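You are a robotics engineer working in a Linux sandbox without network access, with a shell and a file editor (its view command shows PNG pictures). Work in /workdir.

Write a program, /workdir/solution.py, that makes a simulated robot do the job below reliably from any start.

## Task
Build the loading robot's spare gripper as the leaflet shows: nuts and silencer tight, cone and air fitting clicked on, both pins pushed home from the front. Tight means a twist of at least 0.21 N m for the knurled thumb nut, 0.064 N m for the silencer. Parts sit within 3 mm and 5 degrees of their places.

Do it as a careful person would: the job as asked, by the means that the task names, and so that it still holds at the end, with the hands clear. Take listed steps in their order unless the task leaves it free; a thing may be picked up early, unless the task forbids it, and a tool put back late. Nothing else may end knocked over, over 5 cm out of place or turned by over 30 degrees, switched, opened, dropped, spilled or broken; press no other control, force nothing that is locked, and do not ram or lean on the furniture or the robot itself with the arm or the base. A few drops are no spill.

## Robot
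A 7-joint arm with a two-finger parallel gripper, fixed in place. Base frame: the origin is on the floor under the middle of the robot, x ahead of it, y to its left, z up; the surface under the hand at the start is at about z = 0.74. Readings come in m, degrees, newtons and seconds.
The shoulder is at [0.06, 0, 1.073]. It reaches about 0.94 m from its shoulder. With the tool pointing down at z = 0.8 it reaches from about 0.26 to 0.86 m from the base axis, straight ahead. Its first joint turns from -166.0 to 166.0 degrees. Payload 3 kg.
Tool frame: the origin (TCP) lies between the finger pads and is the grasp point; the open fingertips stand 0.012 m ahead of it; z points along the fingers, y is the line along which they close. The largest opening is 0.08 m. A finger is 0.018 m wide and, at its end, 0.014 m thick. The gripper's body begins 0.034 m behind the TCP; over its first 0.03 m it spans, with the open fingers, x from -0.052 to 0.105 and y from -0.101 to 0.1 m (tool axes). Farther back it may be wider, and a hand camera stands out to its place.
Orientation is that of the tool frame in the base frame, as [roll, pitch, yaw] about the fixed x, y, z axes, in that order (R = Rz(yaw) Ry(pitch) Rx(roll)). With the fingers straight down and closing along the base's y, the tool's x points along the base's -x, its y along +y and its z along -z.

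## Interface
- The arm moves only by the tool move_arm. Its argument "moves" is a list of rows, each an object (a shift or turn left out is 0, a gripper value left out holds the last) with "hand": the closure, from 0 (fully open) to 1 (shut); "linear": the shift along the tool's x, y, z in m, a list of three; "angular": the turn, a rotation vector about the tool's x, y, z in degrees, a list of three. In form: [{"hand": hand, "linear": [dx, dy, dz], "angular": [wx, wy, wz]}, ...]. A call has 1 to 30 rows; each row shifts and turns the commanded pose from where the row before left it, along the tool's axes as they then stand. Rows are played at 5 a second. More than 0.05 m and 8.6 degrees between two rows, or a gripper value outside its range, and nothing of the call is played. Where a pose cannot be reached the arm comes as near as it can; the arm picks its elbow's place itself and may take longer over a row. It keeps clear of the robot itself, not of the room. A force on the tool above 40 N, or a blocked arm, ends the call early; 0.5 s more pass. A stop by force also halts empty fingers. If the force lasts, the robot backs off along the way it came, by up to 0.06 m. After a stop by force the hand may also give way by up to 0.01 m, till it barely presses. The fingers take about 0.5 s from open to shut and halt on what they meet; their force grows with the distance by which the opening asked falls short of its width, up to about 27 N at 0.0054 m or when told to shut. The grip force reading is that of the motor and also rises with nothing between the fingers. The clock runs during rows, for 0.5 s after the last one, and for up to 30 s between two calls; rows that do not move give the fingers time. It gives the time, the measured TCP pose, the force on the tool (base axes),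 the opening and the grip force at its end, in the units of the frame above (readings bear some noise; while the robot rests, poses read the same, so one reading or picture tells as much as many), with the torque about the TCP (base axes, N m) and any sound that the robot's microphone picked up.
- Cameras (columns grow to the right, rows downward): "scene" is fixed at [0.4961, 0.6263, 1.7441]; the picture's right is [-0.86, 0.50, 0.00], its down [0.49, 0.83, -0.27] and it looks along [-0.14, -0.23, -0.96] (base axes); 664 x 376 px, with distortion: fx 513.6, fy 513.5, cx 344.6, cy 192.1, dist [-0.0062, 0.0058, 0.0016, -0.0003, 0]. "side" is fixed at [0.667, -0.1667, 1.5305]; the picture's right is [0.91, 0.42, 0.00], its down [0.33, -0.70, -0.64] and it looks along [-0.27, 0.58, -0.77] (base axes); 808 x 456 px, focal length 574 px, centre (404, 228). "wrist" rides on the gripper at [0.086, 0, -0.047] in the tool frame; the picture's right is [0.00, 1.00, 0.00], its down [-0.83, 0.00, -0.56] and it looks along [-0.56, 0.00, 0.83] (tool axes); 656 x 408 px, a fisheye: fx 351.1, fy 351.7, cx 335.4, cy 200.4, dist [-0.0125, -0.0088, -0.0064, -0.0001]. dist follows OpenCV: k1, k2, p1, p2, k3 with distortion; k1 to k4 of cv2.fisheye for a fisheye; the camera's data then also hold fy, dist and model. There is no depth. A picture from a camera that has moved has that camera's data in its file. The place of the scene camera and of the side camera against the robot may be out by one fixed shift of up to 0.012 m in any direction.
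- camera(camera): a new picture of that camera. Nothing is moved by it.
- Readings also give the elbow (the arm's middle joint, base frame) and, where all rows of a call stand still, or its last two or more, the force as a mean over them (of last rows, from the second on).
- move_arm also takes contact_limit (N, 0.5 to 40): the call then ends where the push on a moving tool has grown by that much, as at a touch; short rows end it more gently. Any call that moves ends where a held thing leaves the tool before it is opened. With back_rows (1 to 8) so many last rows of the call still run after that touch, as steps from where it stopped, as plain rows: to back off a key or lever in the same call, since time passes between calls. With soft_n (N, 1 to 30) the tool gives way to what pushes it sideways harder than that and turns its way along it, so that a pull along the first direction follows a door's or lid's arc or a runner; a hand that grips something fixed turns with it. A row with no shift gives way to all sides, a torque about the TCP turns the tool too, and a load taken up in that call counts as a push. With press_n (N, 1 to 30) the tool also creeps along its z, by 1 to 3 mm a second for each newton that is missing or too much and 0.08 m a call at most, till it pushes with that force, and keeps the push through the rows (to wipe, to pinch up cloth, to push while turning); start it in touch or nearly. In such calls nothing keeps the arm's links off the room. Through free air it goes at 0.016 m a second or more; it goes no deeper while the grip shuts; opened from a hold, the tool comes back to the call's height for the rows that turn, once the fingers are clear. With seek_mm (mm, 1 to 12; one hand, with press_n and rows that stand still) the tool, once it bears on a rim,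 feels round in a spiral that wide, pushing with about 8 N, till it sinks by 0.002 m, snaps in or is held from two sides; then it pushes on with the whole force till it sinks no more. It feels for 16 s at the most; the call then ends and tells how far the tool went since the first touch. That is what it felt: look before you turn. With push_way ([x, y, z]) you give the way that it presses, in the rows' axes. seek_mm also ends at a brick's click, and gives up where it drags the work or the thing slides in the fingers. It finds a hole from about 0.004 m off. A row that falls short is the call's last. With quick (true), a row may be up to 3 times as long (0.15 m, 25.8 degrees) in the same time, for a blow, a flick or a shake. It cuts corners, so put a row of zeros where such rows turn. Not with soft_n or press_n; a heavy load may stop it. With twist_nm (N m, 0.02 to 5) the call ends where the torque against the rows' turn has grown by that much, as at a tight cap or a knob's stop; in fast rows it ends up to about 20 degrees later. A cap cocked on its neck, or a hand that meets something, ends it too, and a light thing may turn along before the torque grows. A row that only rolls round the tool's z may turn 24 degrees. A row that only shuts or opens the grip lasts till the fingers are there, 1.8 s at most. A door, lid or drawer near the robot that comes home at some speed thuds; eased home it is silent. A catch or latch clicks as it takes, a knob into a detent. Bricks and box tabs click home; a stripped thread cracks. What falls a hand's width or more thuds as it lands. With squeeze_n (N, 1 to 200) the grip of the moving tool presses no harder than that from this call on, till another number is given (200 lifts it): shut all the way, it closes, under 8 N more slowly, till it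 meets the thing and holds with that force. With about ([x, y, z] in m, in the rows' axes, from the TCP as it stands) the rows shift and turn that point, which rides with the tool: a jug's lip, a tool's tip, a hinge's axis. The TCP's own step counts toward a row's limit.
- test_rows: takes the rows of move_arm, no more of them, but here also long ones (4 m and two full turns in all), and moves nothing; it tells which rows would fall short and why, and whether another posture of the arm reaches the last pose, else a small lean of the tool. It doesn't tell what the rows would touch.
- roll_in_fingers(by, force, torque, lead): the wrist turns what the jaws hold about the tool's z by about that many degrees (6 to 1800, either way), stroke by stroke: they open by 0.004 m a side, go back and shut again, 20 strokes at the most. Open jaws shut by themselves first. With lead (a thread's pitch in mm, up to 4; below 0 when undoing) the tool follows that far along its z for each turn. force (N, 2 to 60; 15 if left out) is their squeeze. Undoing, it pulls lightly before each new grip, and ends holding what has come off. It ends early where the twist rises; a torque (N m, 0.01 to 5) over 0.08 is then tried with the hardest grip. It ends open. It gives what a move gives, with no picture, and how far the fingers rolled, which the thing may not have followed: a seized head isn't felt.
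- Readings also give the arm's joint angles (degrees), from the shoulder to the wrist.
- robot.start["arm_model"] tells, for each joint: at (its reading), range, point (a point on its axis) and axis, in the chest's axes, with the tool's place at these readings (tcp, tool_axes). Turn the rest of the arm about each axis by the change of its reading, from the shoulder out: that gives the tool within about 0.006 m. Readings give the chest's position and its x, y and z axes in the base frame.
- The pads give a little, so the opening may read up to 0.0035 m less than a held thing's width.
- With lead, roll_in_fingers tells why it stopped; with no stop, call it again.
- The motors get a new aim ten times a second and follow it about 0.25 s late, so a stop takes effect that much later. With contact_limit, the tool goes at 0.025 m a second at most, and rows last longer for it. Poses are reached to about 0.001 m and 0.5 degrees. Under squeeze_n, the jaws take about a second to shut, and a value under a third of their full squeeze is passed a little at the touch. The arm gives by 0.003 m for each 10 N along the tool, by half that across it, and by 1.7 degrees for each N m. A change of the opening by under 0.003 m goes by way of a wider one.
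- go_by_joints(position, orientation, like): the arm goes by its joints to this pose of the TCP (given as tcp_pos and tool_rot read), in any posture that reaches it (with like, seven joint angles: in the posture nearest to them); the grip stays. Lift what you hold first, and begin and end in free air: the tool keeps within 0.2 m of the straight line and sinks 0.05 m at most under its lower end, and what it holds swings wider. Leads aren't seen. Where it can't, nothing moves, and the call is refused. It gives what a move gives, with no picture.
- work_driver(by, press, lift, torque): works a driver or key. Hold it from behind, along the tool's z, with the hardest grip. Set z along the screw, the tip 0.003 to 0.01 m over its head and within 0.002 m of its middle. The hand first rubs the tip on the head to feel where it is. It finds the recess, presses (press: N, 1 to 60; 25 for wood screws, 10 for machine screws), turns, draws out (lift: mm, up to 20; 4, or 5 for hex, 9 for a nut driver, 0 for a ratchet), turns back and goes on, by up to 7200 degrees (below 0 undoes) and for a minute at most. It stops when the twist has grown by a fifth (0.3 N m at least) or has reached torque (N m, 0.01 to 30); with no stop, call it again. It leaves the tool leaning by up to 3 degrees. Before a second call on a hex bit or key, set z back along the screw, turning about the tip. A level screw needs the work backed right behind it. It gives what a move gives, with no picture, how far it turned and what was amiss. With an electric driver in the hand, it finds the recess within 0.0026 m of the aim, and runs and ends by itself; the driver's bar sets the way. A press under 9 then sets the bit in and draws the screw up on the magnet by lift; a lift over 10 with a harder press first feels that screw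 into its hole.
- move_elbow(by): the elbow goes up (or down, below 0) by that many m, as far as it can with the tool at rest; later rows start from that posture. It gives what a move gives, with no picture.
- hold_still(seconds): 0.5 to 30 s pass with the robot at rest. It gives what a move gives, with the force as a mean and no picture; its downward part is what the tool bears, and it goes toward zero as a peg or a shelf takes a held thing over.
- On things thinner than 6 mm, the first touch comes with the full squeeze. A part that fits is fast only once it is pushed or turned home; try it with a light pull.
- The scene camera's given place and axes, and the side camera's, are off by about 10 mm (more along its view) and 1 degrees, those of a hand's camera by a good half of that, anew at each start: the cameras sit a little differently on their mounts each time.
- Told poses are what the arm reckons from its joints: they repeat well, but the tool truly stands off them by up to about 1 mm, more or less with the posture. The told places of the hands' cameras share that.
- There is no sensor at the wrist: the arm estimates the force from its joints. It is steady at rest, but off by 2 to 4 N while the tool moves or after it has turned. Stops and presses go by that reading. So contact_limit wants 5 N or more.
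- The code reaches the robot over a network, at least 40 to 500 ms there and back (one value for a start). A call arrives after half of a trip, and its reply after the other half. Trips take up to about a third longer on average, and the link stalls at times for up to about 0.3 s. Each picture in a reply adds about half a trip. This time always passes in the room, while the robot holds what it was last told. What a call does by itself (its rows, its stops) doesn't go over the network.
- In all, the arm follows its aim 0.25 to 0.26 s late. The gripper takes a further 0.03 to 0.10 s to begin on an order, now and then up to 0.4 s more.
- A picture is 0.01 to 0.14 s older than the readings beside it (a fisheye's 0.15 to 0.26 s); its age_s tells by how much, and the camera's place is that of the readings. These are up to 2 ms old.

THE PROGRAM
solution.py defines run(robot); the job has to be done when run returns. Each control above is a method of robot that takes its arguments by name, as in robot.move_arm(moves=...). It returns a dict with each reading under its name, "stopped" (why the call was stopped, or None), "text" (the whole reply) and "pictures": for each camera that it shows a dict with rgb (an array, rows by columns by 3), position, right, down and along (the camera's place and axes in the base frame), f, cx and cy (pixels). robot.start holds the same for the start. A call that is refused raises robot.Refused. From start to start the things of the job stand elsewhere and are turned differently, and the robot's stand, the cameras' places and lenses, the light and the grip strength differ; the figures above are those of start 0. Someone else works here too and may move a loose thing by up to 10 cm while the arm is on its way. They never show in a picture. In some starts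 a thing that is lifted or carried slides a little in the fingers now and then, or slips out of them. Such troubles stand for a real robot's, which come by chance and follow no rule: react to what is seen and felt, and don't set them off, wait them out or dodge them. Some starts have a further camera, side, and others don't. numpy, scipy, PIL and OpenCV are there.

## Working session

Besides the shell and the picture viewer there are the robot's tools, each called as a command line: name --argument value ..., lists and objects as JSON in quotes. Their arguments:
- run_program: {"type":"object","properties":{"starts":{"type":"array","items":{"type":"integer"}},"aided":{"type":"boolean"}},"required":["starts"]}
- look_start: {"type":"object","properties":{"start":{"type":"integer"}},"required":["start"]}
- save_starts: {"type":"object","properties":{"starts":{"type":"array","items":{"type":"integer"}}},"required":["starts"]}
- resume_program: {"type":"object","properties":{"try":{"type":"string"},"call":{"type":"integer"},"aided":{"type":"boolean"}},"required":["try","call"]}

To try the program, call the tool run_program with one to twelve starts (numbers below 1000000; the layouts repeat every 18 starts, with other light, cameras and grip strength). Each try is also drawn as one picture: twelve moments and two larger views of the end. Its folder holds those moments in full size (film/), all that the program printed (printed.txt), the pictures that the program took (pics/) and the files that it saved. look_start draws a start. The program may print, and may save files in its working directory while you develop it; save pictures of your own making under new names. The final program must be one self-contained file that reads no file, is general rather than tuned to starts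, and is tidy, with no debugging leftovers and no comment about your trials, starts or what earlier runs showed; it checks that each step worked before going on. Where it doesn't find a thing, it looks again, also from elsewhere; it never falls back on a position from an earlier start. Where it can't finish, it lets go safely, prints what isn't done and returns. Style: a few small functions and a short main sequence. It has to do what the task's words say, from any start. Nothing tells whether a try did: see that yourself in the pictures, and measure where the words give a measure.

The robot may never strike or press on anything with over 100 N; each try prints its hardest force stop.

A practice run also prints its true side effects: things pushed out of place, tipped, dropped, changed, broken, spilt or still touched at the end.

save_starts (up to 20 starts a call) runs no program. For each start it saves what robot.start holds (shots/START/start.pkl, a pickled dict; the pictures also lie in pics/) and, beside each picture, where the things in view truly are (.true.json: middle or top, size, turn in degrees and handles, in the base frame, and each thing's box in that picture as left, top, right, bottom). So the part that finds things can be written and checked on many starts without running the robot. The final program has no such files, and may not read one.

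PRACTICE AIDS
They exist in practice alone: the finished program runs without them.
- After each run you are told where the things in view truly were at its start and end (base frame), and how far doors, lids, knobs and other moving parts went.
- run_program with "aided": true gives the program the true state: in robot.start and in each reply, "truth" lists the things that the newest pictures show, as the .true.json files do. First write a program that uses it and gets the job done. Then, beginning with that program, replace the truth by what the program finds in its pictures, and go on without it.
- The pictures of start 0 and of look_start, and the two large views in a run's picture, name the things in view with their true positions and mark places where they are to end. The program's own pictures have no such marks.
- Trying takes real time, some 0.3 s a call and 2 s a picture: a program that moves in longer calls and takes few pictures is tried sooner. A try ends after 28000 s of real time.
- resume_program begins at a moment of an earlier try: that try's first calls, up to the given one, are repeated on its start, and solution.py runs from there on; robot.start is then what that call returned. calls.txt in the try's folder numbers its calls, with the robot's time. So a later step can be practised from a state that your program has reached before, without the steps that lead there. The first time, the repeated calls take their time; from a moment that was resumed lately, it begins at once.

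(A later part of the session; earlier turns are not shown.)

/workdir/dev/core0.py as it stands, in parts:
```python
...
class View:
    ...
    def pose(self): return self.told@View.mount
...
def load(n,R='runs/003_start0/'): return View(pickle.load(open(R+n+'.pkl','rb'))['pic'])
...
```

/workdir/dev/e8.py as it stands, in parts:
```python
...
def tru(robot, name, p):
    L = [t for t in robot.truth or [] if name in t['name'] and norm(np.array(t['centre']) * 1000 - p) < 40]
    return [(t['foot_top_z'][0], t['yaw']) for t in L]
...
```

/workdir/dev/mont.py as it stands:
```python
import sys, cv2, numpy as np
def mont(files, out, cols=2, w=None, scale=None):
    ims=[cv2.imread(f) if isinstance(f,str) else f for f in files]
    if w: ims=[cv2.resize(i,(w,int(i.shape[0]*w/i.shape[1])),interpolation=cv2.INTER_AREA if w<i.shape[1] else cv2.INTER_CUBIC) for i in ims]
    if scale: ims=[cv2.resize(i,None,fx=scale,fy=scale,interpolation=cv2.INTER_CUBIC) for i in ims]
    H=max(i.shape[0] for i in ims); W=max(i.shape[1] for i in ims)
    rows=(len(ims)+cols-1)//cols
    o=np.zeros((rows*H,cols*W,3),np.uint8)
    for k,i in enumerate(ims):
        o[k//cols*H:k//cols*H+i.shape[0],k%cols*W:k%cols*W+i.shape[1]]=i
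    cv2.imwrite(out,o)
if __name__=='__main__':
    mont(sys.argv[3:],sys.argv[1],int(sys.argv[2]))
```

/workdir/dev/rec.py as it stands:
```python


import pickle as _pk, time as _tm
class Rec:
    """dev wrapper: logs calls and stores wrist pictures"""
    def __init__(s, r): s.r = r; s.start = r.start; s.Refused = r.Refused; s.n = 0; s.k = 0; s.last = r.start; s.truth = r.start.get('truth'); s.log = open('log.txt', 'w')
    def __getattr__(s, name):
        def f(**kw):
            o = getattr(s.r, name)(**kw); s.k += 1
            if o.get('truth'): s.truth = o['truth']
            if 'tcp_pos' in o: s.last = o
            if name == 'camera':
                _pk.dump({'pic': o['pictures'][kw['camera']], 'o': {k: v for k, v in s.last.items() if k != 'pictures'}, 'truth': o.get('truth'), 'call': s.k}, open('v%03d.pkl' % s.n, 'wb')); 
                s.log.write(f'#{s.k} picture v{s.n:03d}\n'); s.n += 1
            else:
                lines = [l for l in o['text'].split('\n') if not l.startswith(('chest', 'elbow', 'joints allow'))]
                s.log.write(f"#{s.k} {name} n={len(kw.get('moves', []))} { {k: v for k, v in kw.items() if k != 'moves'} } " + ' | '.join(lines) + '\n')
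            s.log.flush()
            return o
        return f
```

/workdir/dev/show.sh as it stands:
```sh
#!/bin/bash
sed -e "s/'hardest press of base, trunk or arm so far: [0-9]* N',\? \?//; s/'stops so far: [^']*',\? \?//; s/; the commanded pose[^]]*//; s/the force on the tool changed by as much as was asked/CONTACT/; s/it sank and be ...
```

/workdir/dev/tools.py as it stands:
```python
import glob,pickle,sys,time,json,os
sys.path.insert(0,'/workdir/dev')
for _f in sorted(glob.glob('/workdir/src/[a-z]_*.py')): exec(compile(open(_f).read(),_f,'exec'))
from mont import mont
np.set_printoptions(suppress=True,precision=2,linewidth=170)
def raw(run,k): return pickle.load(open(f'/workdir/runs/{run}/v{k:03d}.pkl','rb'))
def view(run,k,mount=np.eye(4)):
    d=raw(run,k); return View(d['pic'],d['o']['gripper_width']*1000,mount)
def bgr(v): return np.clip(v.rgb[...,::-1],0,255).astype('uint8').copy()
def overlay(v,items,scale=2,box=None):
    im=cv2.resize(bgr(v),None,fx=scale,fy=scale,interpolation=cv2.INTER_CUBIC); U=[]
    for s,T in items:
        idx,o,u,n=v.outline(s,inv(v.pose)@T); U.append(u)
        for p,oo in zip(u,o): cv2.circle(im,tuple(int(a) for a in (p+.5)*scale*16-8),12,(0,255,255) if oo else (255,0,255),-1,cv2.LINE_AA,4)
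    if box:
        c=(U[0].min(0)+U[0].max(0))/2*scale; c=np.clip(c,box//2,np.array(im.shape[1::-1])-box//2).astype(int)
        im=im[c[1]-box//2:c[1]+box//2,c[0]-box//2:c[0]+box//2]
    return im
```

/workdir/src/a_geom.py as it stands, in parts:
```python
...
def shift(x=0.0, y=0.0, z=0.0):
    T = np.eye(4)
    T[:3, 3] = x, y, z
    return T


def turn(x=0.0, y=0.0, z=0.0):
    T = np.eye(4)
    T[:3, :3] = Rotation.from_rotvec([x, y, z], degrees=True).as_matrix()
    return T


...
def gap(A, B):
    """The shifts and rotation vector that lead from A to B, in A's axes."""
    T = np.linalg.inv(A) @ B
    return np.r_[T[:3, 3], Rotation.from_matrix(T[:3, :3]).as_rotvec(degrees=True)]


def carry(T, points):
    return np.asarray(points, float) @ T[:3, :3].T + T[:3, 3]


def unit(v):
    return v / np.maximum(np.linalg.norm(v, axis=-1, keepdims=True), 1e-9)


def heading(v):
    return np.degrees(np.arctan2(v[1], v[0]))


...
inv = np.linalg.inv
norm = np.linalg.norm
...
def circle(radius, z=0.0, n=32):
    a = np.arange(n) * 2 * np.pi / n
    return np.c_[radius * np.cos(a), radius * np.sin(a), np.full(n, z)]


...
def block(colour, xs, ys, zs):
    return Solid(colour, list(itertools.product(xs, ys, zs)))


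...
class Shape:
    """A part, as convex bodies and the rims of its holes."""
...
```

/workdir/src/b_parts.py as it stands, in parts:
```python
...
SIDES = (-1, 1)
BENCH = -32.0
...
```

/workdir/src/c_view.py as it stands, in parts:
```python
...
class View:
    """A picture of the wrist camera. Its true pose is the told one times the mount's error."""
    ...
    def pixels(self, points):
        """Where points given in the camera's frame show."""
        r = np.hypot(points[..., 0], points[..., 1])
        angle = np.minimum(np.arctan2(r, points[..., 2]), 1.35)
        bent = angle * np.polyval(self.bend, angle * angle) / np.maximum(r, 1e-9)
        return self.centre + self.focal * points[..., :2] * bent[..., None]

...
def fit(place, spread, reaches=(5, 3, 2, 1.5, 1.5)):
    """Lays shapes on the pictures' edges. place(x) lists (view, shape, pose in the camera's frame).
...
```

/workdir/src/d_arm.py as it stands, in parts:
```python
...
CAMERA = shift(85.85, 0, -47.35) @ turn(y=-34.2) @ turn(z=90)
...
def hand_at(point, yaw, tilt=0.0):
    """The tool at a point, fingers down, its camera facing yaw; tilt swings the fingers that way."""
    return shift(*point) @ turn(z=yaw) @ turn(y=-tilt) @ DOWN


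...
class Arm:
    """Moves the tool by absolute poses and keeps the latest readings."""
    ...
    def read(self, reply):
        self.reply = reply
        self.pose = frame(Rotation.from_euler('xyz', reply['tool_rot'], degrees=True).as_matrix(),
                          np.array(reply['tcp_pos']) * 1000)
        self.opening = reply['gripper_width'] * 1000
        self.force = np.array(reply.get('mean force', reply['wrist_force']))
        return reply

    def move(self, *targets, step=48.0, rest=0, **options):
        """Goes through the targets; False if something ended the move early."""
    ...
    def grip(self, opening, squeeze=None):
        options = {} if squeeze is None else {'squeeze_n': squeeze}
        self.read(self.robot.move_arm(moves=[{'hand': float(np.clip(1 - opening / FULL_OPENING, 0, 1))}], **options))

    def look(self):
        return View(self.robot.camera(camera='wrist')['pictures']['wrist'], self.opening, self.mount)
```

resume_program --try "007_start5" --call 231 --aided true

```text
start 5: the program ran to its end; ended at 713 s after 332 calls; force stops 0; side effects: none; picture: runs/009_start5/film.png
truly, at the start (base frame, m): seal collar middle [0.096, 0.732, 0.744], turned -133.0 degrees; cylinder barrel middle [0.34, 0.738, 0.769], turned -57.0 degrees; piston middle [0.266, 0.659, 0.796], turned -114.0 degrees; return spring middle [0.175, 0.505, 0.756], turned -71.0 degrees; gripper head middle [0.337, 0.391, 0.758], turned 130.0 degrees; rod bush middle [0.234, 0.509, 0.759], turned 161.0 degrees; gripper jaw middle [0.627, 0.506, 0.782], turned 106.0 degrees; lock pin middle [0.494, 0.269, 0.756], turned -45.0 degrees; jaw pad middle [0.548, 0.54, 0.757], turned -6.0 degrees; gripper jaw middle [0.605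, 0.568, 0.782], turned 14.0 degrees; lock pin middle [0.537, 0.227, 0.756], turned -45.0 degrees; jaw pad middle [0.422, 0.644, 0.757], turned 65.0 degrees; drive cone middle [0.306, 0.622, 0.754], turned -51.0 degrees; knurled thumb nut middle [0.144, 0.549, 0.75], turned -9.0 degrees; knurled thumb nut middle [0.125, 0.611, 0.75], turned -57.0 degrees; air fitting middle [0.714, 0.332, 0.765], turned -45.0 degrees
truly, at the end (base frame, m): seal collar middle [0.096, 0.732, 0.744], turned -133.0 degrees; cylinder barrel middle [0.34, 0.738, 0.769], turned -57.0 degrees; piston middle [0.266, 0.659, 0.796], turned -114.0 degrees; return spring middle [0.175, 0.505, 0.756], turned -71.0 degrees; gripper head middle [0.45, 0.492, 0.857], turned 135.0 degrees; rod bush middle [0.234, 0.509, 0.759], turned 161.0 degrees; gripper jaw middle [0.627, 0.506, 0.782], turned 106.0 degrees; lock pin middle [0.494, 0.269, 0.756], turned -45.0 degrees; jaw pad middle [0.548, 0.54, 0.757], turned -6.0 degrees; gripper jaw middle [0.605, 0.568, 0.782], turned 14.0 degrees; lock pin middle [0.537, 0.227, 0.756], turned -45.0 degrees; jaw pad middle [0.422, 0.644, 0.757], turned 65.0 degrees; drive cone middle [0.306, 0.622, 0.754], turned -51.0 degrees; knurled thumb nut middle [0.392, 0.548, 0.863], turned 42.0 degrees; knurled thumb nut middle [0.125, 0.611, 0.75], turned -57.0 degrees; air fitting middle [0.714, 0.332, 0.765], turned -45.0 degrees
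sq 5 g 7.2 3.8 w 28.1 M -0.205 -0.055 -0.146 held -0.091 [ 0.9  0.  -0.4] ([], '') [(0.853, 58.0)]
sq 5 g 5.0 4.3 w 28.3 M -0.125 -0.049 -0.118 held -0.069 [-0.1 -0.3 -2.3] ([], '') [(0.853, 55.0)]
sq 8 g 6.4 7.8 w 28.5 M -0.185 -0.018 -0.053 held -0.035 [-0.6  0.3 -0.8] ([], '') [(0.853, 54.0)]
sq 8 g 6.5 7.6 w 28.5 M -0.21 -0.087 -0.083 held 0.004 [ 0.6  0.9 -0.6] ([], '') [(0.853, 52.0)]
sq 12 g 10.9 12.2 w 28.5 M -0.22 -0.167 -0.176 held -0.009 [-0.3 -2.2  0.3] ([], '') [(0.853, 51.0)]
sq 12 g 11.3 11.9 w 28.5 M -0.18 -0.196 -0.147 held 0.049 [-2.3 -3.4 -0.5] ([], '') [(0.853, 50.0)]
sq 16 g 14.3 13.5 w 28.5 M -0.105 -0.1 -0.16 held -0.06 [-2.  -2.1 -1.3] ([], '') [(0.853, 49.0)]
sq 16 g 13.1 14.1 w 28.8 M -0.17 -0.033 -0.065 held -0.032 [-1.2  1.  -1.5] ([], '') [(0.853, 49.0)]
sq 20 g 21.8 22.5 w 28.5 M -0.19 -0.147 -0.2 held -0.053 [-1.9 -3.2 -0.2] ([], '') [(0.853, 46.0)]
sq 20 g 22.0 21.9 w 28.5 M -0.23 -0.12 -0.135 held -0.015 [ 0.5 -2.2 -0.9] ([], '') [(0.853, 42.0)]
sq 25 g 22.1 22.2 w 28.5 M 0.05 -0.227 -0.147 held 0.08 [-0.2 -2.1 -1.2] ([], '') [(0.853, 42.0)]
sq 25 g 22.4 22.0 w 28.5 M -0.01 -0.143 -0.135 held 0.008 [ 0.3 -1.  -1. ] ([], '') [(0.853, 42.0)]
m0 -0.055
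4 3.5 -0.32 ([], '') 22.2 27.8 [(0.853, 42.0)]
8 7.4 -0.245 ([], '') 21.7 28.3 [(0.853, 42.0)]
12 11.6 -0.19 ([], '') 22.4 28.5 [(0.853, 42.0)]
16 15.8 -0.135 ([], '') 22.0 28.5 [(0.853, 42.0)]
20 19.7 -0.15 ([], '') 23.1 28.5 [(0.853, 42.0)]
24 23.9 -0.15 ([], '') 22.2 28.3 [(0.853, 42.0)]
28 27.8 0.005 ([], '') 22.2 28.3 [(0.853, 42.0)]
32 31.9 -0.09 ([], '') 22.5 27.8 [(0.853, 42.0)]
36 35.5 -0.165 ([], '') 22.1 28.1 [(0.853, 41.0)]
40 39.5 -0.245 ([], '') 22.5 28.3 [(0.853, 41.0)]
44 43.9 -0.27 ([], '') 22.4 28.5 [(0.853, 41.0)]
48 47.6 -0.265 ([], '') 21.9 28.5 [(0.853, 41.0)]
52 51.7 -0.115 ([], '') 22.2 28.5 [(0.853, 41.0)]
56 55.8 -0.21 ([], '') 21.7 28.3 [(0.853, 41.0)]
60 59.8 -0.095 ([], '') 22.0 28.1 [(0.853, 41.0)]
64 63.7 -0.195 ([], '') 21.8 27.8 [(0.853, 41.0)]
open -0.055
sq 200 g 22.1 22.2 w 28.1 M 0.01 0.058 -0.133 held -0.191 [-2.3  0.2  0.1] ([], '') [(0.853, 41.0)]
sq 200 g 21.8 22.2 w 28.1 M -0.02 -0.113 -0.106 held 0.007 [-2.7  0.8  0. ] ([], '') [(0.853, 41.0)]
sq 200 g 22.1 22.0 w 27.8 M 0.039 0.018 -0.188 held -0.206 [-2.  -1.8  0.3] ([], '') [(0.853, 42.0)]
```

```bash
cd /workdir; dev/show.sh runs/008_start1/printed.txt | head -12; dev/show.sh runs/008_start17/printed.txt | head -13; sed -n '24,33p' runs/008_start1/log.txt | cut -c1-420 | sed 's/joint angles[^|]*|\?//; s/wrist_//g'; cat > /tmp/t5.py <<'E'
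exec(open('dev/tools.py').read())
print([t for t in raw('009_start5',3)['truth'] if 'nut' in t['name']][:1])
ims=[bgr(view('008_start1',k))[150:,170:500] for k in (6,7,8)]+[bgr(view('008_start17',k))[150:,170:500] for k in (7,8,23)]
mont(ims,'/tmp/m.png',3,scale=1.6)
E
python3 /tmp/t5.py
cat > dev/e9.py <<'E'

def run(robot):
    robot = Rec(robot); arm = Arm(robot)
    T0 = hand_at((393.4, 547.6, 873), heading(-arm.pose[:3, 0]) - 40)
    arm.grip(40); arm.move(T0, rest=1); arm.grip(35)
    def tw(nm, per, sq, by=48):
        if sq: arm.grip(0, sq); arm.move(rest=2)
        arm.read(robot.move_arm(moves=[{'angular': [0, 0, per]}] * int(by / per), twist_nm=nm)); a = gap(T0, arm.pose)[5]; s = arm.reply['stopped']
        if s and not hasattr(tw, 'x'): print(s); tw.x = 1
        arm.aim = arm.pose if s else T0 @ turn(z=by)
        if sq: arm.grip(35)
        arm.move(T0, rest=1)
        return round(a) if s else '-'
    for sq in (200, 0):
        for per in (4, 16):
            for nm in (0.15, 0.2, 0.25, 0.3, 0.4, 0.5, 0.6, 0.8):
                if sq == 0 and nm > 0.4: continue
                print(sq, per, nm, [tw(nm, per, sq) for _ in range(4)], end=' ')
                if sq: arm.look(); print(tru(robot, 'nut', T0[:3, 3])[0][1], end='')
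                print(flush=True)
E
dev/build.sh dev/rec.py dev/e5.py dev/e7.py dev/e8.py dev/e9.py
```

```text
[ 4.915e+02 -3.081e+02  7.725e+02  1.000e-01  1.000e-01 -1.346e+02] [-7.5 -2.1  2.2  0.3  0.9 -0.1]
silencer #12
  refine [-3.06 -0.05  0.02  0.   -0.    0.  ] 0.84
   gripped #23 t 33.6 w 0.0162 F [-0.8, 0.3, 1.2] []
  in hand [-0.94 -0.52 -0.43 -0.12 -0.75 -0.  ] 0.74
  over [-0.6  0.2 12.3]
  left [-0.3  0.4  8. ]
   in #31 t 47.5 w 0.0161 F [0.4, 1.4, 0.5] ["stopped in row 5: CONTACT]
[-0.  -0.7  7.5] ([], '')
  pull 2.1 2.7 [-1.   2.4  0.2]
0 8.31 0.36 [-0.   0.1  0.8] ([], '') 68.5 []
1 8.46 0.4 [ 0.1 -0.1  0.1] ([], '') 79.6 []
[ 4.137e+02  3.853e+02  7.719e+02 -1.000e-01 -0.000e+00 -4.500e+01] [-4.4 -2.1  6.7 -0.8 -0.1  0.1]
silencer #12
  refine [ 0.01  0.28 -0.01 -0.   -0.    0.  ] 0.88
   gripped #20 t 34.2 w 0.0163 F [-2.3, 0.7, 2.6] []
  in hand [ 0.19  0.11  0.11  0.    0.26 -0.  ] 0.85
  over [ 0.   0.4 11.9]
  left [-0.2 -0.1  3.3]
   in #27 t 49.3 w 0.0163 F [-1.2, -0.1, 0.5] ["stopped in row 6: CONTACT]
[-0.2  0.2  3.1] ([], '')
  pull 0.0 5.0 [ 1.4  0.9 -2.8]
0 5.94 0.31 [-0.   0.1 -1.6] ([], '') 69.7 []
1 5.56 0.28 [-0.2  0.2 -0.4] ([], '') 79.2 []
2 5.18 0.26 [ 0.   0.  -0.4] ([], '') 89.0 []
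#24 move_arm n=2 {} t: 34.5 | tcp_pos: [0.2965, -0.6102, 0.7913] | tool_rot: [-179.6, -0.1, 90.3] | force: [-0.5, 1.0, 1.2] | torque: [-0.17, -0.15, 0.0] | gripper_width: 0.0162 | grip_force: 44.9 | 
#25 move_arm n=30 {} t: 41.2 | tcp_pos: [0.4057, -0.3228, 0.9027] | tool_rot: [-179.9, 0.4, -54.8] | force: [2.8, -9.0, -0.8] | torque: [1.38, 0.17, -0.31] | gripper_width: 0.0162 | grip_force: 45.2 | 
#26 move_arm n=5 {} t: 42.8 | tcp_pos: [0.4095, -0.3116, 0.8051] | tool_rot: [-179.7, 0.1, -46.8] | force: [1.3, -8.3, -0.8] | torque: [1.46, -0.22, -0.04] | gripper_width: 0.0161 | grip_force: 44.4 | 
#27 picture v007
#28 move_arm n=2 {} t: 44.0 | tcp_pos: [0.4095, -0.3133, 0.7996] | tool_rot: [-179.6, -0.6, -46.6] | force: [1.0, -8.8, -0.4] | torque: [1.68, -0.23, -0.28] | gripper_width: 0.0161 | grip_force: 44.8 | 
#29 move_arm n=2 {'contact_limit': 7} t: 45.0 | tcp_pos: [0.4109, -0.3128, 0.7993] | tool_rot: [-179.6, -0.5, -46.6] | force: [0.1, 0.1, -0.3] | torque: [-0.05, -0.14, 0.04] | gripper_width: 0.0161 | grip_force: 45.6 | 
#30 move_arm n=2 {'contact_limit': 7} t: 46.0 | tcp_pos: [0.4103, -0.3138, 0.8004] | tool_rot: [-179.5, -1.0, -46.6] | force: [1.1, 0.8, 0.1] | torque: [-0.24, 0.32, 0.12] | gripper_width: 0.0161 | grip_force: 44.8 | 
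#31 move_arm n=6 {'contact_limit': 6} t: 47.5 | tcp_pos: [0.4101, -0.3135, 0.7961] | tool_rot: [-179.5, -1.0, -46.6] | force: [0.4, 1.4, 0.5] | torque: [0.02, 0.0, -0.09] | gripper_width: 0.0161 | grip_force: 45.2 |  stopped in row 5: the force on the tool changed by as much as was asked; the commanded pose now lies on the row's line, as far a
#32 move_arm n=9 {'press_n': 5} t: 49.9 | tcp_pos: [0.4106, -0.313, 0.7956] | tool_rot: [-178.6, 0.3, -110.5] | force: [1.1, 3.1, 2.7] | torque: [-0.33, -0.22, -0.2] | gripper_width: 0.0161 | grip_force: 45.6 | 
#33 move_arm n=4 {} t: 51.3 | tcp_pos: [0.4098, -0.3136, 0.7977] | tool_rot: [-178.7, 0.3, -110.6] | force: [-0.9, 2.5, 0.6] | mean force: [-1.01, 2.4, 0.18] | torque: [-0.24, -0.07, -0.4] | gripper_width: 0.0161 | grip_force: 44.9 | 
[{'name': 'knurled thumb nut', 'centre': [0.392, 0.548, 0.863], 'size': [0.029, 0.029, 0.021], 'yaw': 52.0, 'tilt': 0, 'foot_top_z': [0.853, 0.874]}]
```

View /tmp/m.png

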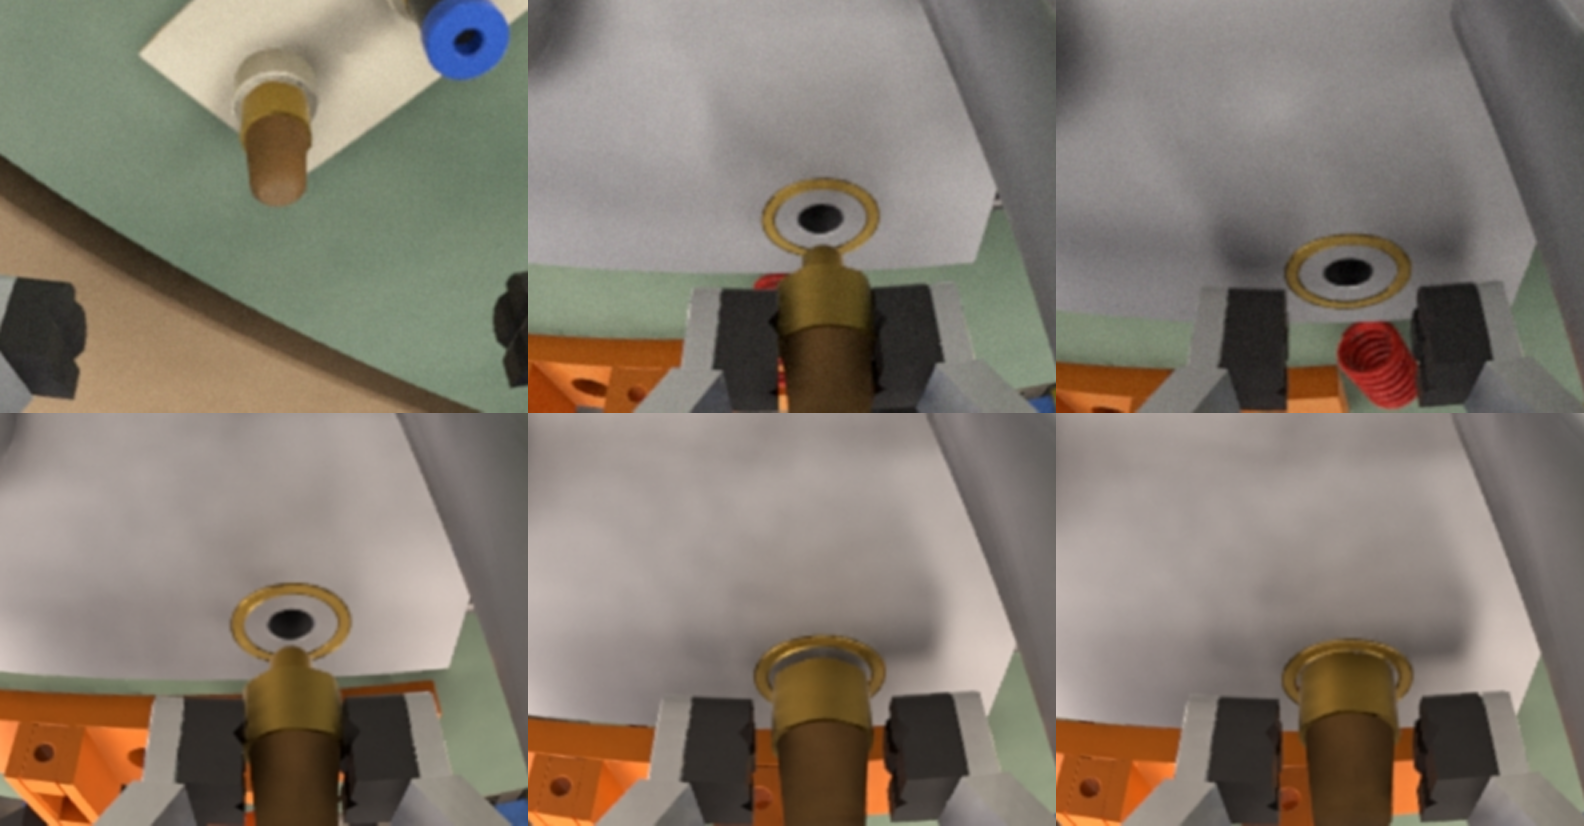

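resume_program --try "007_start5" --call 231 --aided true

```text
start 5: the program ran to its end; ended at 941 s after 419 calls; force stops 0; side effects: none; picture: runs/010_start5/film.png
truly, at the start (base frame, m): seal collar middle [0.096, 0.732, 0.744], turned -133.0 degrees; cylinder barrel middle [0.34, 0.738, 0.769], turned -57.0 degrees; piston middle [0.266, 0.659, 0.796], turned -114.0 degrees; return spring middle [0.175, 0.505, 0.756], turned -71.0 degrees; gripper head middle [0.337, 0.391, 0.758], turned 130.0 degrees; rod bush middle [0.234, 0.509, 0.759], turned 161.0 degrees; gripper jaw middle [0.627, 0.506, 0.782], turned 106.0 degrees; lock pin middle [0.494, 0.269, 0.756], turned -45.0 degrees; jaw pad middle [0.548, 0.54, 0.757], turned -6.0 degrees; gripper jaw middle [0.605, 0.568, 0.782], turned 14.0 degrees; lock pin middle [0.537, 0.227, 0.756], turned -45.0 degrees; jaw pad middle [0.422, 0.644, 0.757], turned 65.0 degrees; drive cone middle [0.306, 0.622, 0.754], turned -51.0 degrees; knurled thumb nut middle [0.144, 0.549, 0.75], turned -9.0 degrees; knurled thumb nut middle [0.125, 0.611, 0.75], turned -57.0 degrees; air fitting middle [0.714, 0.332, 0.765], turned -45.0 degrees
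truly, at the end (base frame, m): seal collar middle [0.096, 0.732, 0.744], turned -133.0 degrees; cylinder barrel middle [0.34, 0.738, 0.769], turned -57.0 degrees; piston middle [0.266, 0.659, 0.796], turned -114.0 degrees; return spring middle [0.175, 0.505, 0.756], turned -71.0 degrees; gripper head middle [0.45, 0.491, 0.857], turned 135.0 degrees; rod bush middle [0.234, 0.509, 0.759], turned 161.0 degrees; gripper jaw middle [0.627, 0.506, 0.782], turned 106.0 degrees; lock pin middle [0.494, 0.269, 0.756], turned -45.0 degrees; jaw pad middle [0.548, 0.54, 0.757], turned -6.0 degrees; gripper jaw middle [0.605, 0.568, 0.782], turned 14.0 degrees; lock pin middle [0.537, 0.227, 0.756], turned -45.0 degrees; jaw pad middle [0.422, 0.644, 0.757], turned 65.0 degrees; drive cone middle [0.306, 0.622, 0.754], turned -51.0 degrees; knurled thumb nut middle [0.392, 0.548, 0.863], turned 37.0 degrees; knurled thumb nut middle [0.125, 0.611, 0.75], turned -57.0 degrees; air fitting middle [0.714, 0.332, 0.765], turned -45.0 degrees
stopped in row 7: the torque grew by the amount asked; the commanded pose is now the measured one
200 4 0.15 [23, 1, 1, 1] 46.0
200 4 0.2 [0, 0, 0, 1] 46.0
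200 4 0.25 [1, 1, 2, 1] 43.0
200 4 0.3 [2, 2, 2, '-'] 42.0
200 4 0.4 ['-', 8, '-', 35] 41.0
200 4 0.5 ['-', '-', '-', '-'] 40.0
200 4 0.6 ['-', '-', '-', '-'] 39.0
200 4 0.8 ['-', '-', '-', '-'] 38.0
200 16 0.15 [11, 10, 8, 9] 39.0
200 16 0.2 [9, 13, 9, 8] 39.0
200 16 0.25 [11, 12, 9, 38] 39.0
200 16 0.3 [37, 9, 15, 14] 41.0
200 16 0.4 ['-', '-', '-', '-'] 40.0
200 16 0.5 ['-', '-', '-', '-'] 39.0
200 16 0.6 ['-', '-', '-', '-'] 38.0
200 16 0.8 ['-', '-', '-', '-'] 37.0
0 4 0.15 ['-', '-', '-', '-'] 
0 4 0.2 ['-', '-', '-', '-'] 
0 4 0.25 ['-', '-', '-', '-'] 
0 4 0.3 ['-', '-', '-', '-'] 
0 4 0.4 ['-', '-', '-', '-'] 
0 16 0.15 ['-', '-', '-', 48] 
0 16 0.2 ['-', '-', '-', '-'] 
0 16 0.25 ['-', '-', '-', '-'] 
0 16 0.3 ['-', '-', '-', '-'] 
0 16 0.4 ['-', '-', '-', '-']
```

```bash
cd /workdir
cat > /tmp/t5.py <<'E'
exec(open('dev/tools.py').read())
import re
def pic(run,call):
    for l in open(f'runs/{run}/log.txt'):
        m=re.match(r'#(\d+) picture v(\d+)',l)
        if m and int(m[1])>call: return int(m[2])
a=pic('006_start17',337); b=pic('006_start1',349); print(a,b)
ims=[bgr(view('006_start17',a))[60:260,200:470],bgr(view('006_start1',b))[60:260,200:470],bgr(view('006_start17',a))[208:408,30:300],bgr(view('006_start1',b))[208:408,400:656], cv2.imread('runs/003_start0/pin1.png')[60:260,170:440], cv2.imread('runs/003_start0/pin2.png')[60:260,170:440]]
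mont(ims,'/tmp/m.png',2,scale=3)
E
python3 /tmp/t5.py
```

```text
60 60
```

View /tmp/m.png

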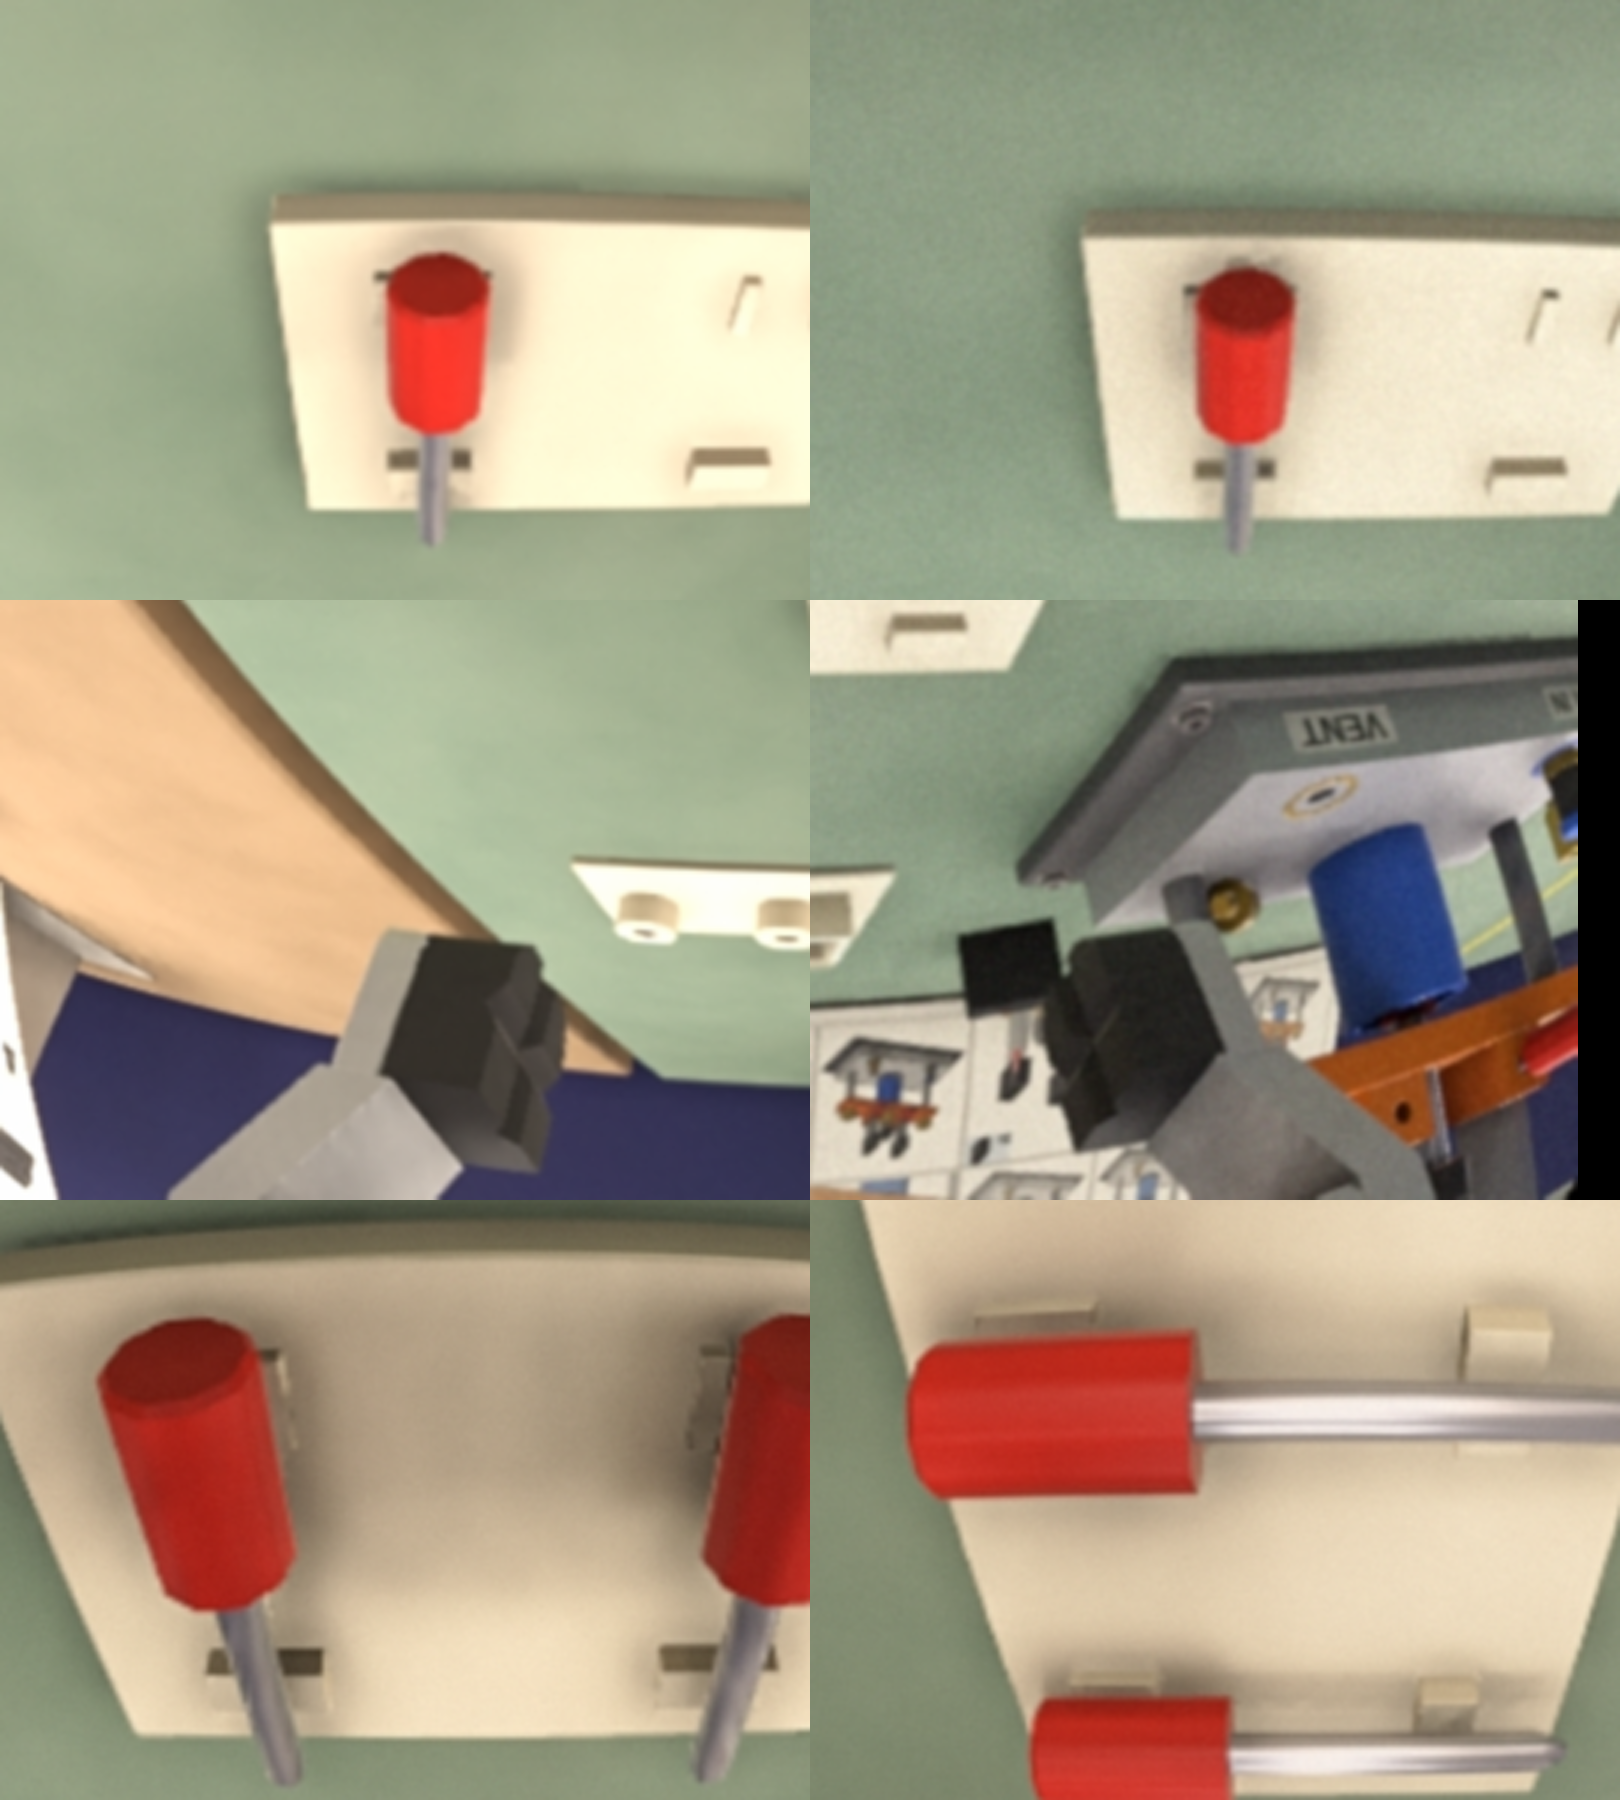

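```bash
cd /workdir; cat > /tmp/t6.py <<'E'
exec(open('dev/tools.py').read())
for st in (3,10,15,4,7,0,6,9,12,14,2):
    T0={}
    for fn in glob.glob(f'shots/{st}/pics/*.true.json'):
        L=json.load(open(fn)); L=L if isinstance(L,list) else L['things']
        for t in L: T0[(t['name'],tuple(t['centre']))]=t
    print(st,[(t['name'][-7:],t['foot_top_z'],t['tilt']) for t in T0.values() if t['name'] in('air fitting','gripper jaw','lock pin') and (t['foot_top_z'],t['tilt']) not in (([.747,.783],0),([.74,.825],0),([.747,.765],5))])
base,mount,n=pickle.load(open('runs/005_start0/cal.pkl','rb'))
def old(n):
    d=pickle.load(open(f'runs/003_start0/{n}.pkl','rb')); return View(d['pic'],80,mount)
def scaled(views,P,boxes,reach=(5,3,2,1.5,1.5)):
    S=[Shape([block('',*b)]) for b in boxes]
    def T(x,k):
        b=np.array(boxes[k],float); c=b.mean(1); h=(b[:,1]-b[:,0])/2; d=x[6*k:6*k+6].reshape(3,2)
        nb=b+d; return P@shift(*nb.mean(1))@np.diag(np.r_[(nb[:,1]-nb[:,0])/2/h,1])@shift(*-c)
    x,sh=fit(lambda x:[(v,S[k],inv(v.pose)@T(x,k)) for v in views for k in range(len(S))],[2]*6*len(S),reach)
    print((np.array(boxes)+x.reshape(-1,3,2)).round(1).tolist(),sh)
    return [(S[k],T(x,k)) for k in range(len(S))]
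V=[old(n) for n in ('pin0','pin1','pin2')]
it=scaled(V,base@shift(220,-128,BENCH),[[(-56,56),(-40,40),(0,8)]])
it2=scaled(V,base@shift(220,-128,BENCH),[[(21,39),(20,28),(8,13)],[(-39,-21),(20,28),(8,13)]],(3,2,1.5))
V2=[old(n) for n in ('rack0','rack1','rack2')]
it3=scaled(V2,base@shift(265,75,BENCH),[[(-105,105),(-32,32),(0,4)]])
it4=scaled(V2,base@shift(265,75,BENCH),[[(-92,-68),(-18,18),(4,20)],[(-32,-8),(-18,18),(4,20)]])
rails=[(Shape([block('',(s*30+t*6,s*30+t*9),(-30,-16),(8,10.5))]),base@shift(220,-128,BENCH)) for s in SIDES for t in SIDES]
mont([overlay(v,it+it2+rails)[100:700,250:1100] for v in V]+[overlay(V2[2],it3+it4)[100:700,250:1100]],'/tmp/m.png',2)
E
python3 /tmp/t6.py
```

```text
3 [('fitting', [0.744, 0.78], 0)]
10 [('fitting', [0.744, 0.78], 0)]
15 [('ock pin', [0.739, 0.763], 6), ('fitting', [0.744, 0.78], 0)]
4 [('per jaw', [0.744, 0.829], 0), ('ock pin', [0.748, 0.764], 0)]
7 [('per jaw', [0.744, 0.829], 0), ('fitting', [0.737, 0.759], 90)]
0 [('per jaw', [0.738, 0.753], 92)]
6 [('fitting', [0.741, 0.763], 90)]
9 [('fitting', [0.737, 0.759], 90)]
12 [('ock pin', [0.748, 0.764], 0), ('per jaw', [0.74, 0.772], 90)]
14 [('ock pin', [0.736, 0.759], 45)]
2 [('ock pin', [0.748, 0.764], 0)]
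[[[-55.2, 56.0], [-39.4, 39.7], [0.0, 8.7]]] 0.9069767441860465
[[[21.7, 37.2], [18.5, 27.7], [8.0, 13.4]], [[-38.1, -21.0], [18.8, 28.1], [8.0, 13.0]]] 0.65625
[[[-104.9, 104.4], [-31.6, 32.0], [0.0, 3.4]]] 0.9927007299270073
[[[-91.6, -68.1], [-17.8, 17.7], [4.0, 20.4]], [[-31.8, -8.1], [-17.8, 17.9], [4.0, 20.3]]] 0.9307692307692308
```

View /tmp/m.png

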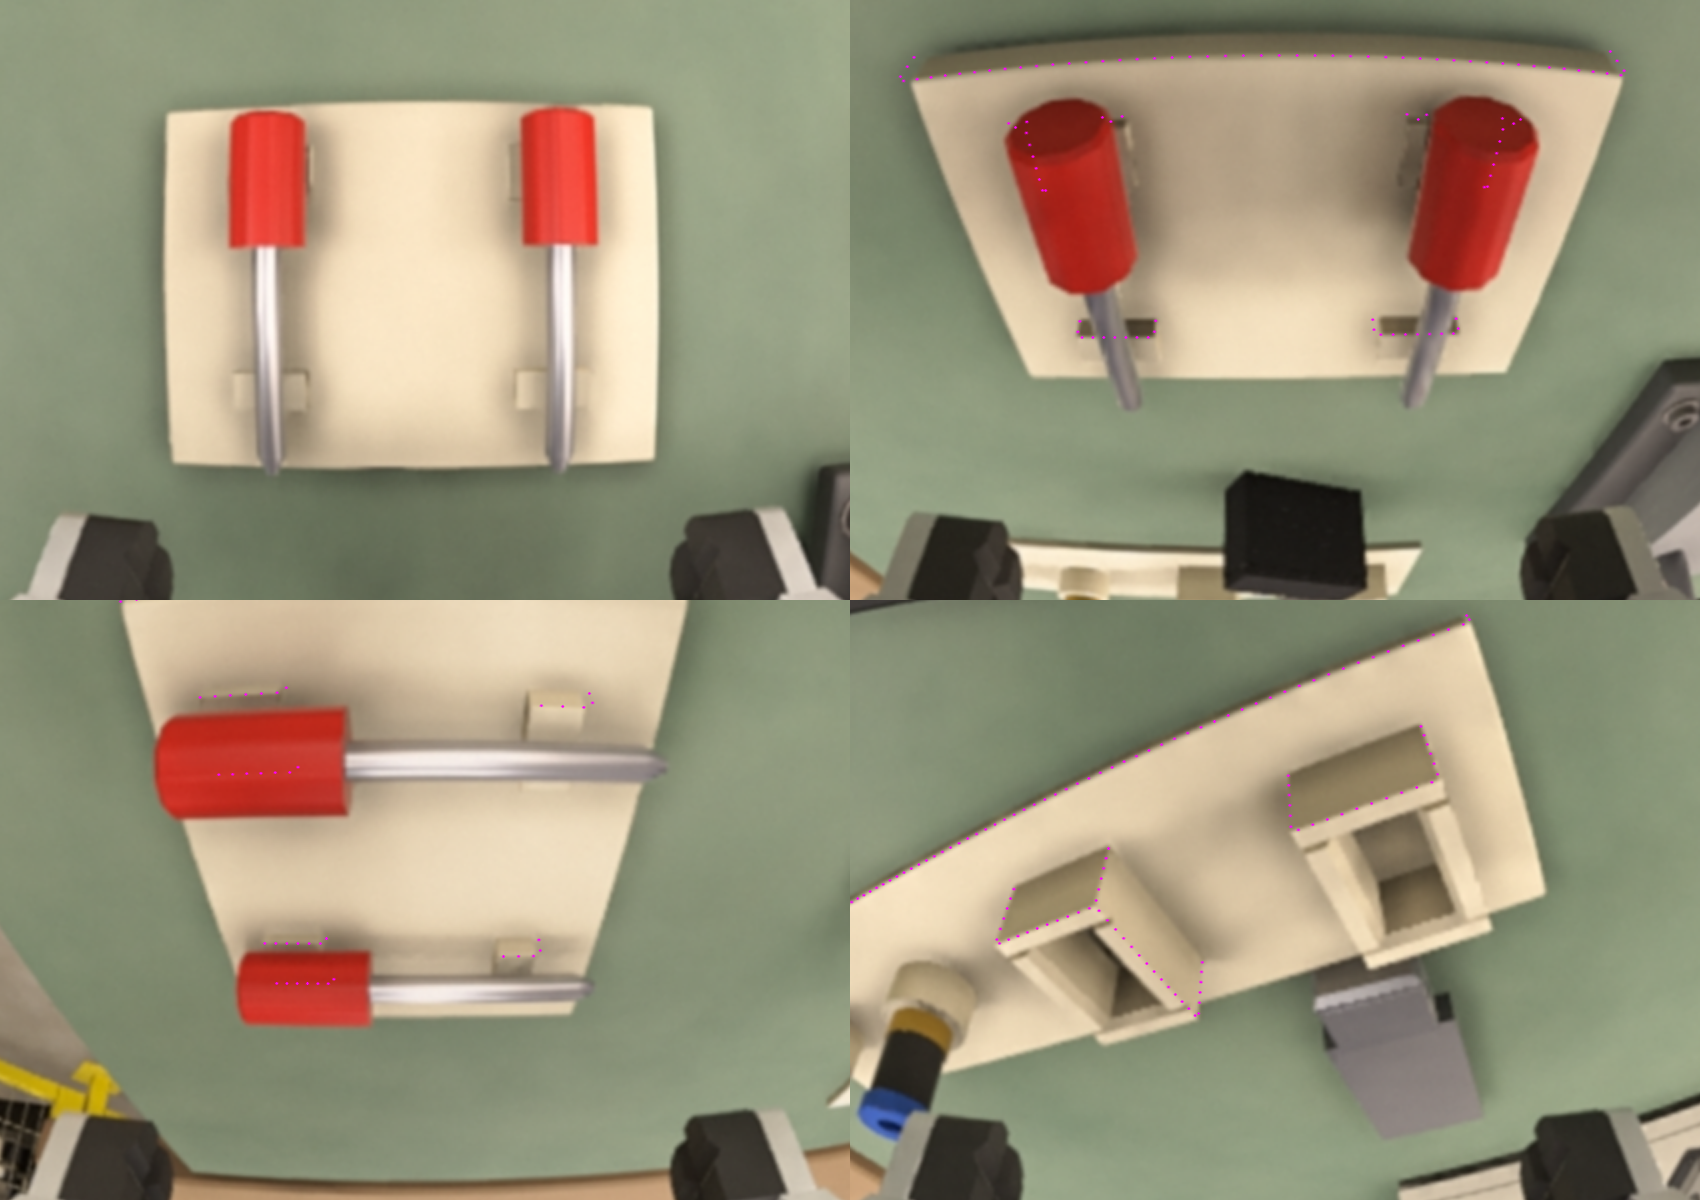

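```bash
cd /workdir; cat > /tmp/t7.py <<'E'
exec(open('dev/tools.py').read())
import copy
def seam(a,b,normal):
    a,b=np.array(a,float),np.array(b,float); n=int(norm(b-a)/1.0)
    return np.array([[a+(b-a)*(i+.5)/n,unit(b-a),normal,0*X] for i in range(n)])
tiny=block('',(-200,-199),(0,1),(0,1))
def S(a,b): return Shape([tiny],[seam(a,b,X)])
ims=[]
for run in ['005_start0','005_start3','005_start7','005_start12','006_start1','006_start17']:
    base,mount,n=pickle.load(open(f'runs/{run}/cal.pkl','rb'))
    V=[view(run,k,mount) for k in range(1,15)]
    for v in V: v.free[:]=1
    C=inv(CAMERA@mount); out=[]
    for s in SIDES:
        w=raw(run,1)['o']['gripper_width']*500
        for a,b,d in (((9,s*(w+9.5),-5),(9,s*(w+9.5),11),Y*s),((9,s*(w+3),12),(9,s*(w+9),12),Z),((9,s*(w+14),-5),(9,s*(w+14),11),Y*s)):
            sh=S(a,b)
            x,share=fit(lambda x:[(v,sh,C@shift(*(d*x[0]))) for v in V],[3],(5,3,2,1.5))
            out+=[x[0]]
    print(run,np.array(out).round(2),gap(np.eye(4),mount).round(1))
    v=V[3]; im=cv2.resize(bgr(v),None,fx=4,fy=4,interpolation=cv2.INTER_CUBIC)
    for s in SIDES:
      for P in itertools.product((-9,9),(s*w,s*(w+9.5),s*(w+14)),(12,-6)):
        u=v.pixels(carry(C,P)); cv2.circle(im,tuple(((u+.5)*4).astype(int)),3,(0,0,255) if P[0]>0 else (0,255,255),-1)
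    ims.append(np.hstack([im[1050:1550,400:950],im[1050:1550,1750:2300]]))
mont(ims[2:],'/tmp/m.png',2,scale=0.8)
E
python3 /tmp/t7.py
```

```text
005_start0 [-0.31 -1.93  0.21 -0.06 -1.86  0.29] [-0.1 -0.8 -0.7 -0.7  0.3  0.4]
005_start3 [-0.58  0.22 -0.2  -0.37 -0.28 -0.11] [-6.7 -2.4  0.6  0.   0.7 -0. ]
005_start7 [-0.14  0.87  0.37  0.03 -0.29  0.5 ] [ 3.2 -1.1 -6.7  0.2 -0.3 -0.4]
005_start12 [-0.63  0.01 -0.29 -0.1  -0.    0.22] [ 2.7 -0.3  5.   0.8  0.  -0.2]
006_start1 [-1.24 -0.49 -0.85  0.58 -0.57  0.97] [-4.4 -2.1  2.4  0.3  0.1  0.2]
006_start17 [-0.28 -1.78  0.17  0.15 -1.64  0.54] [-4.4 -2.2  6.8 -0.8 -0.1  0.1]
```

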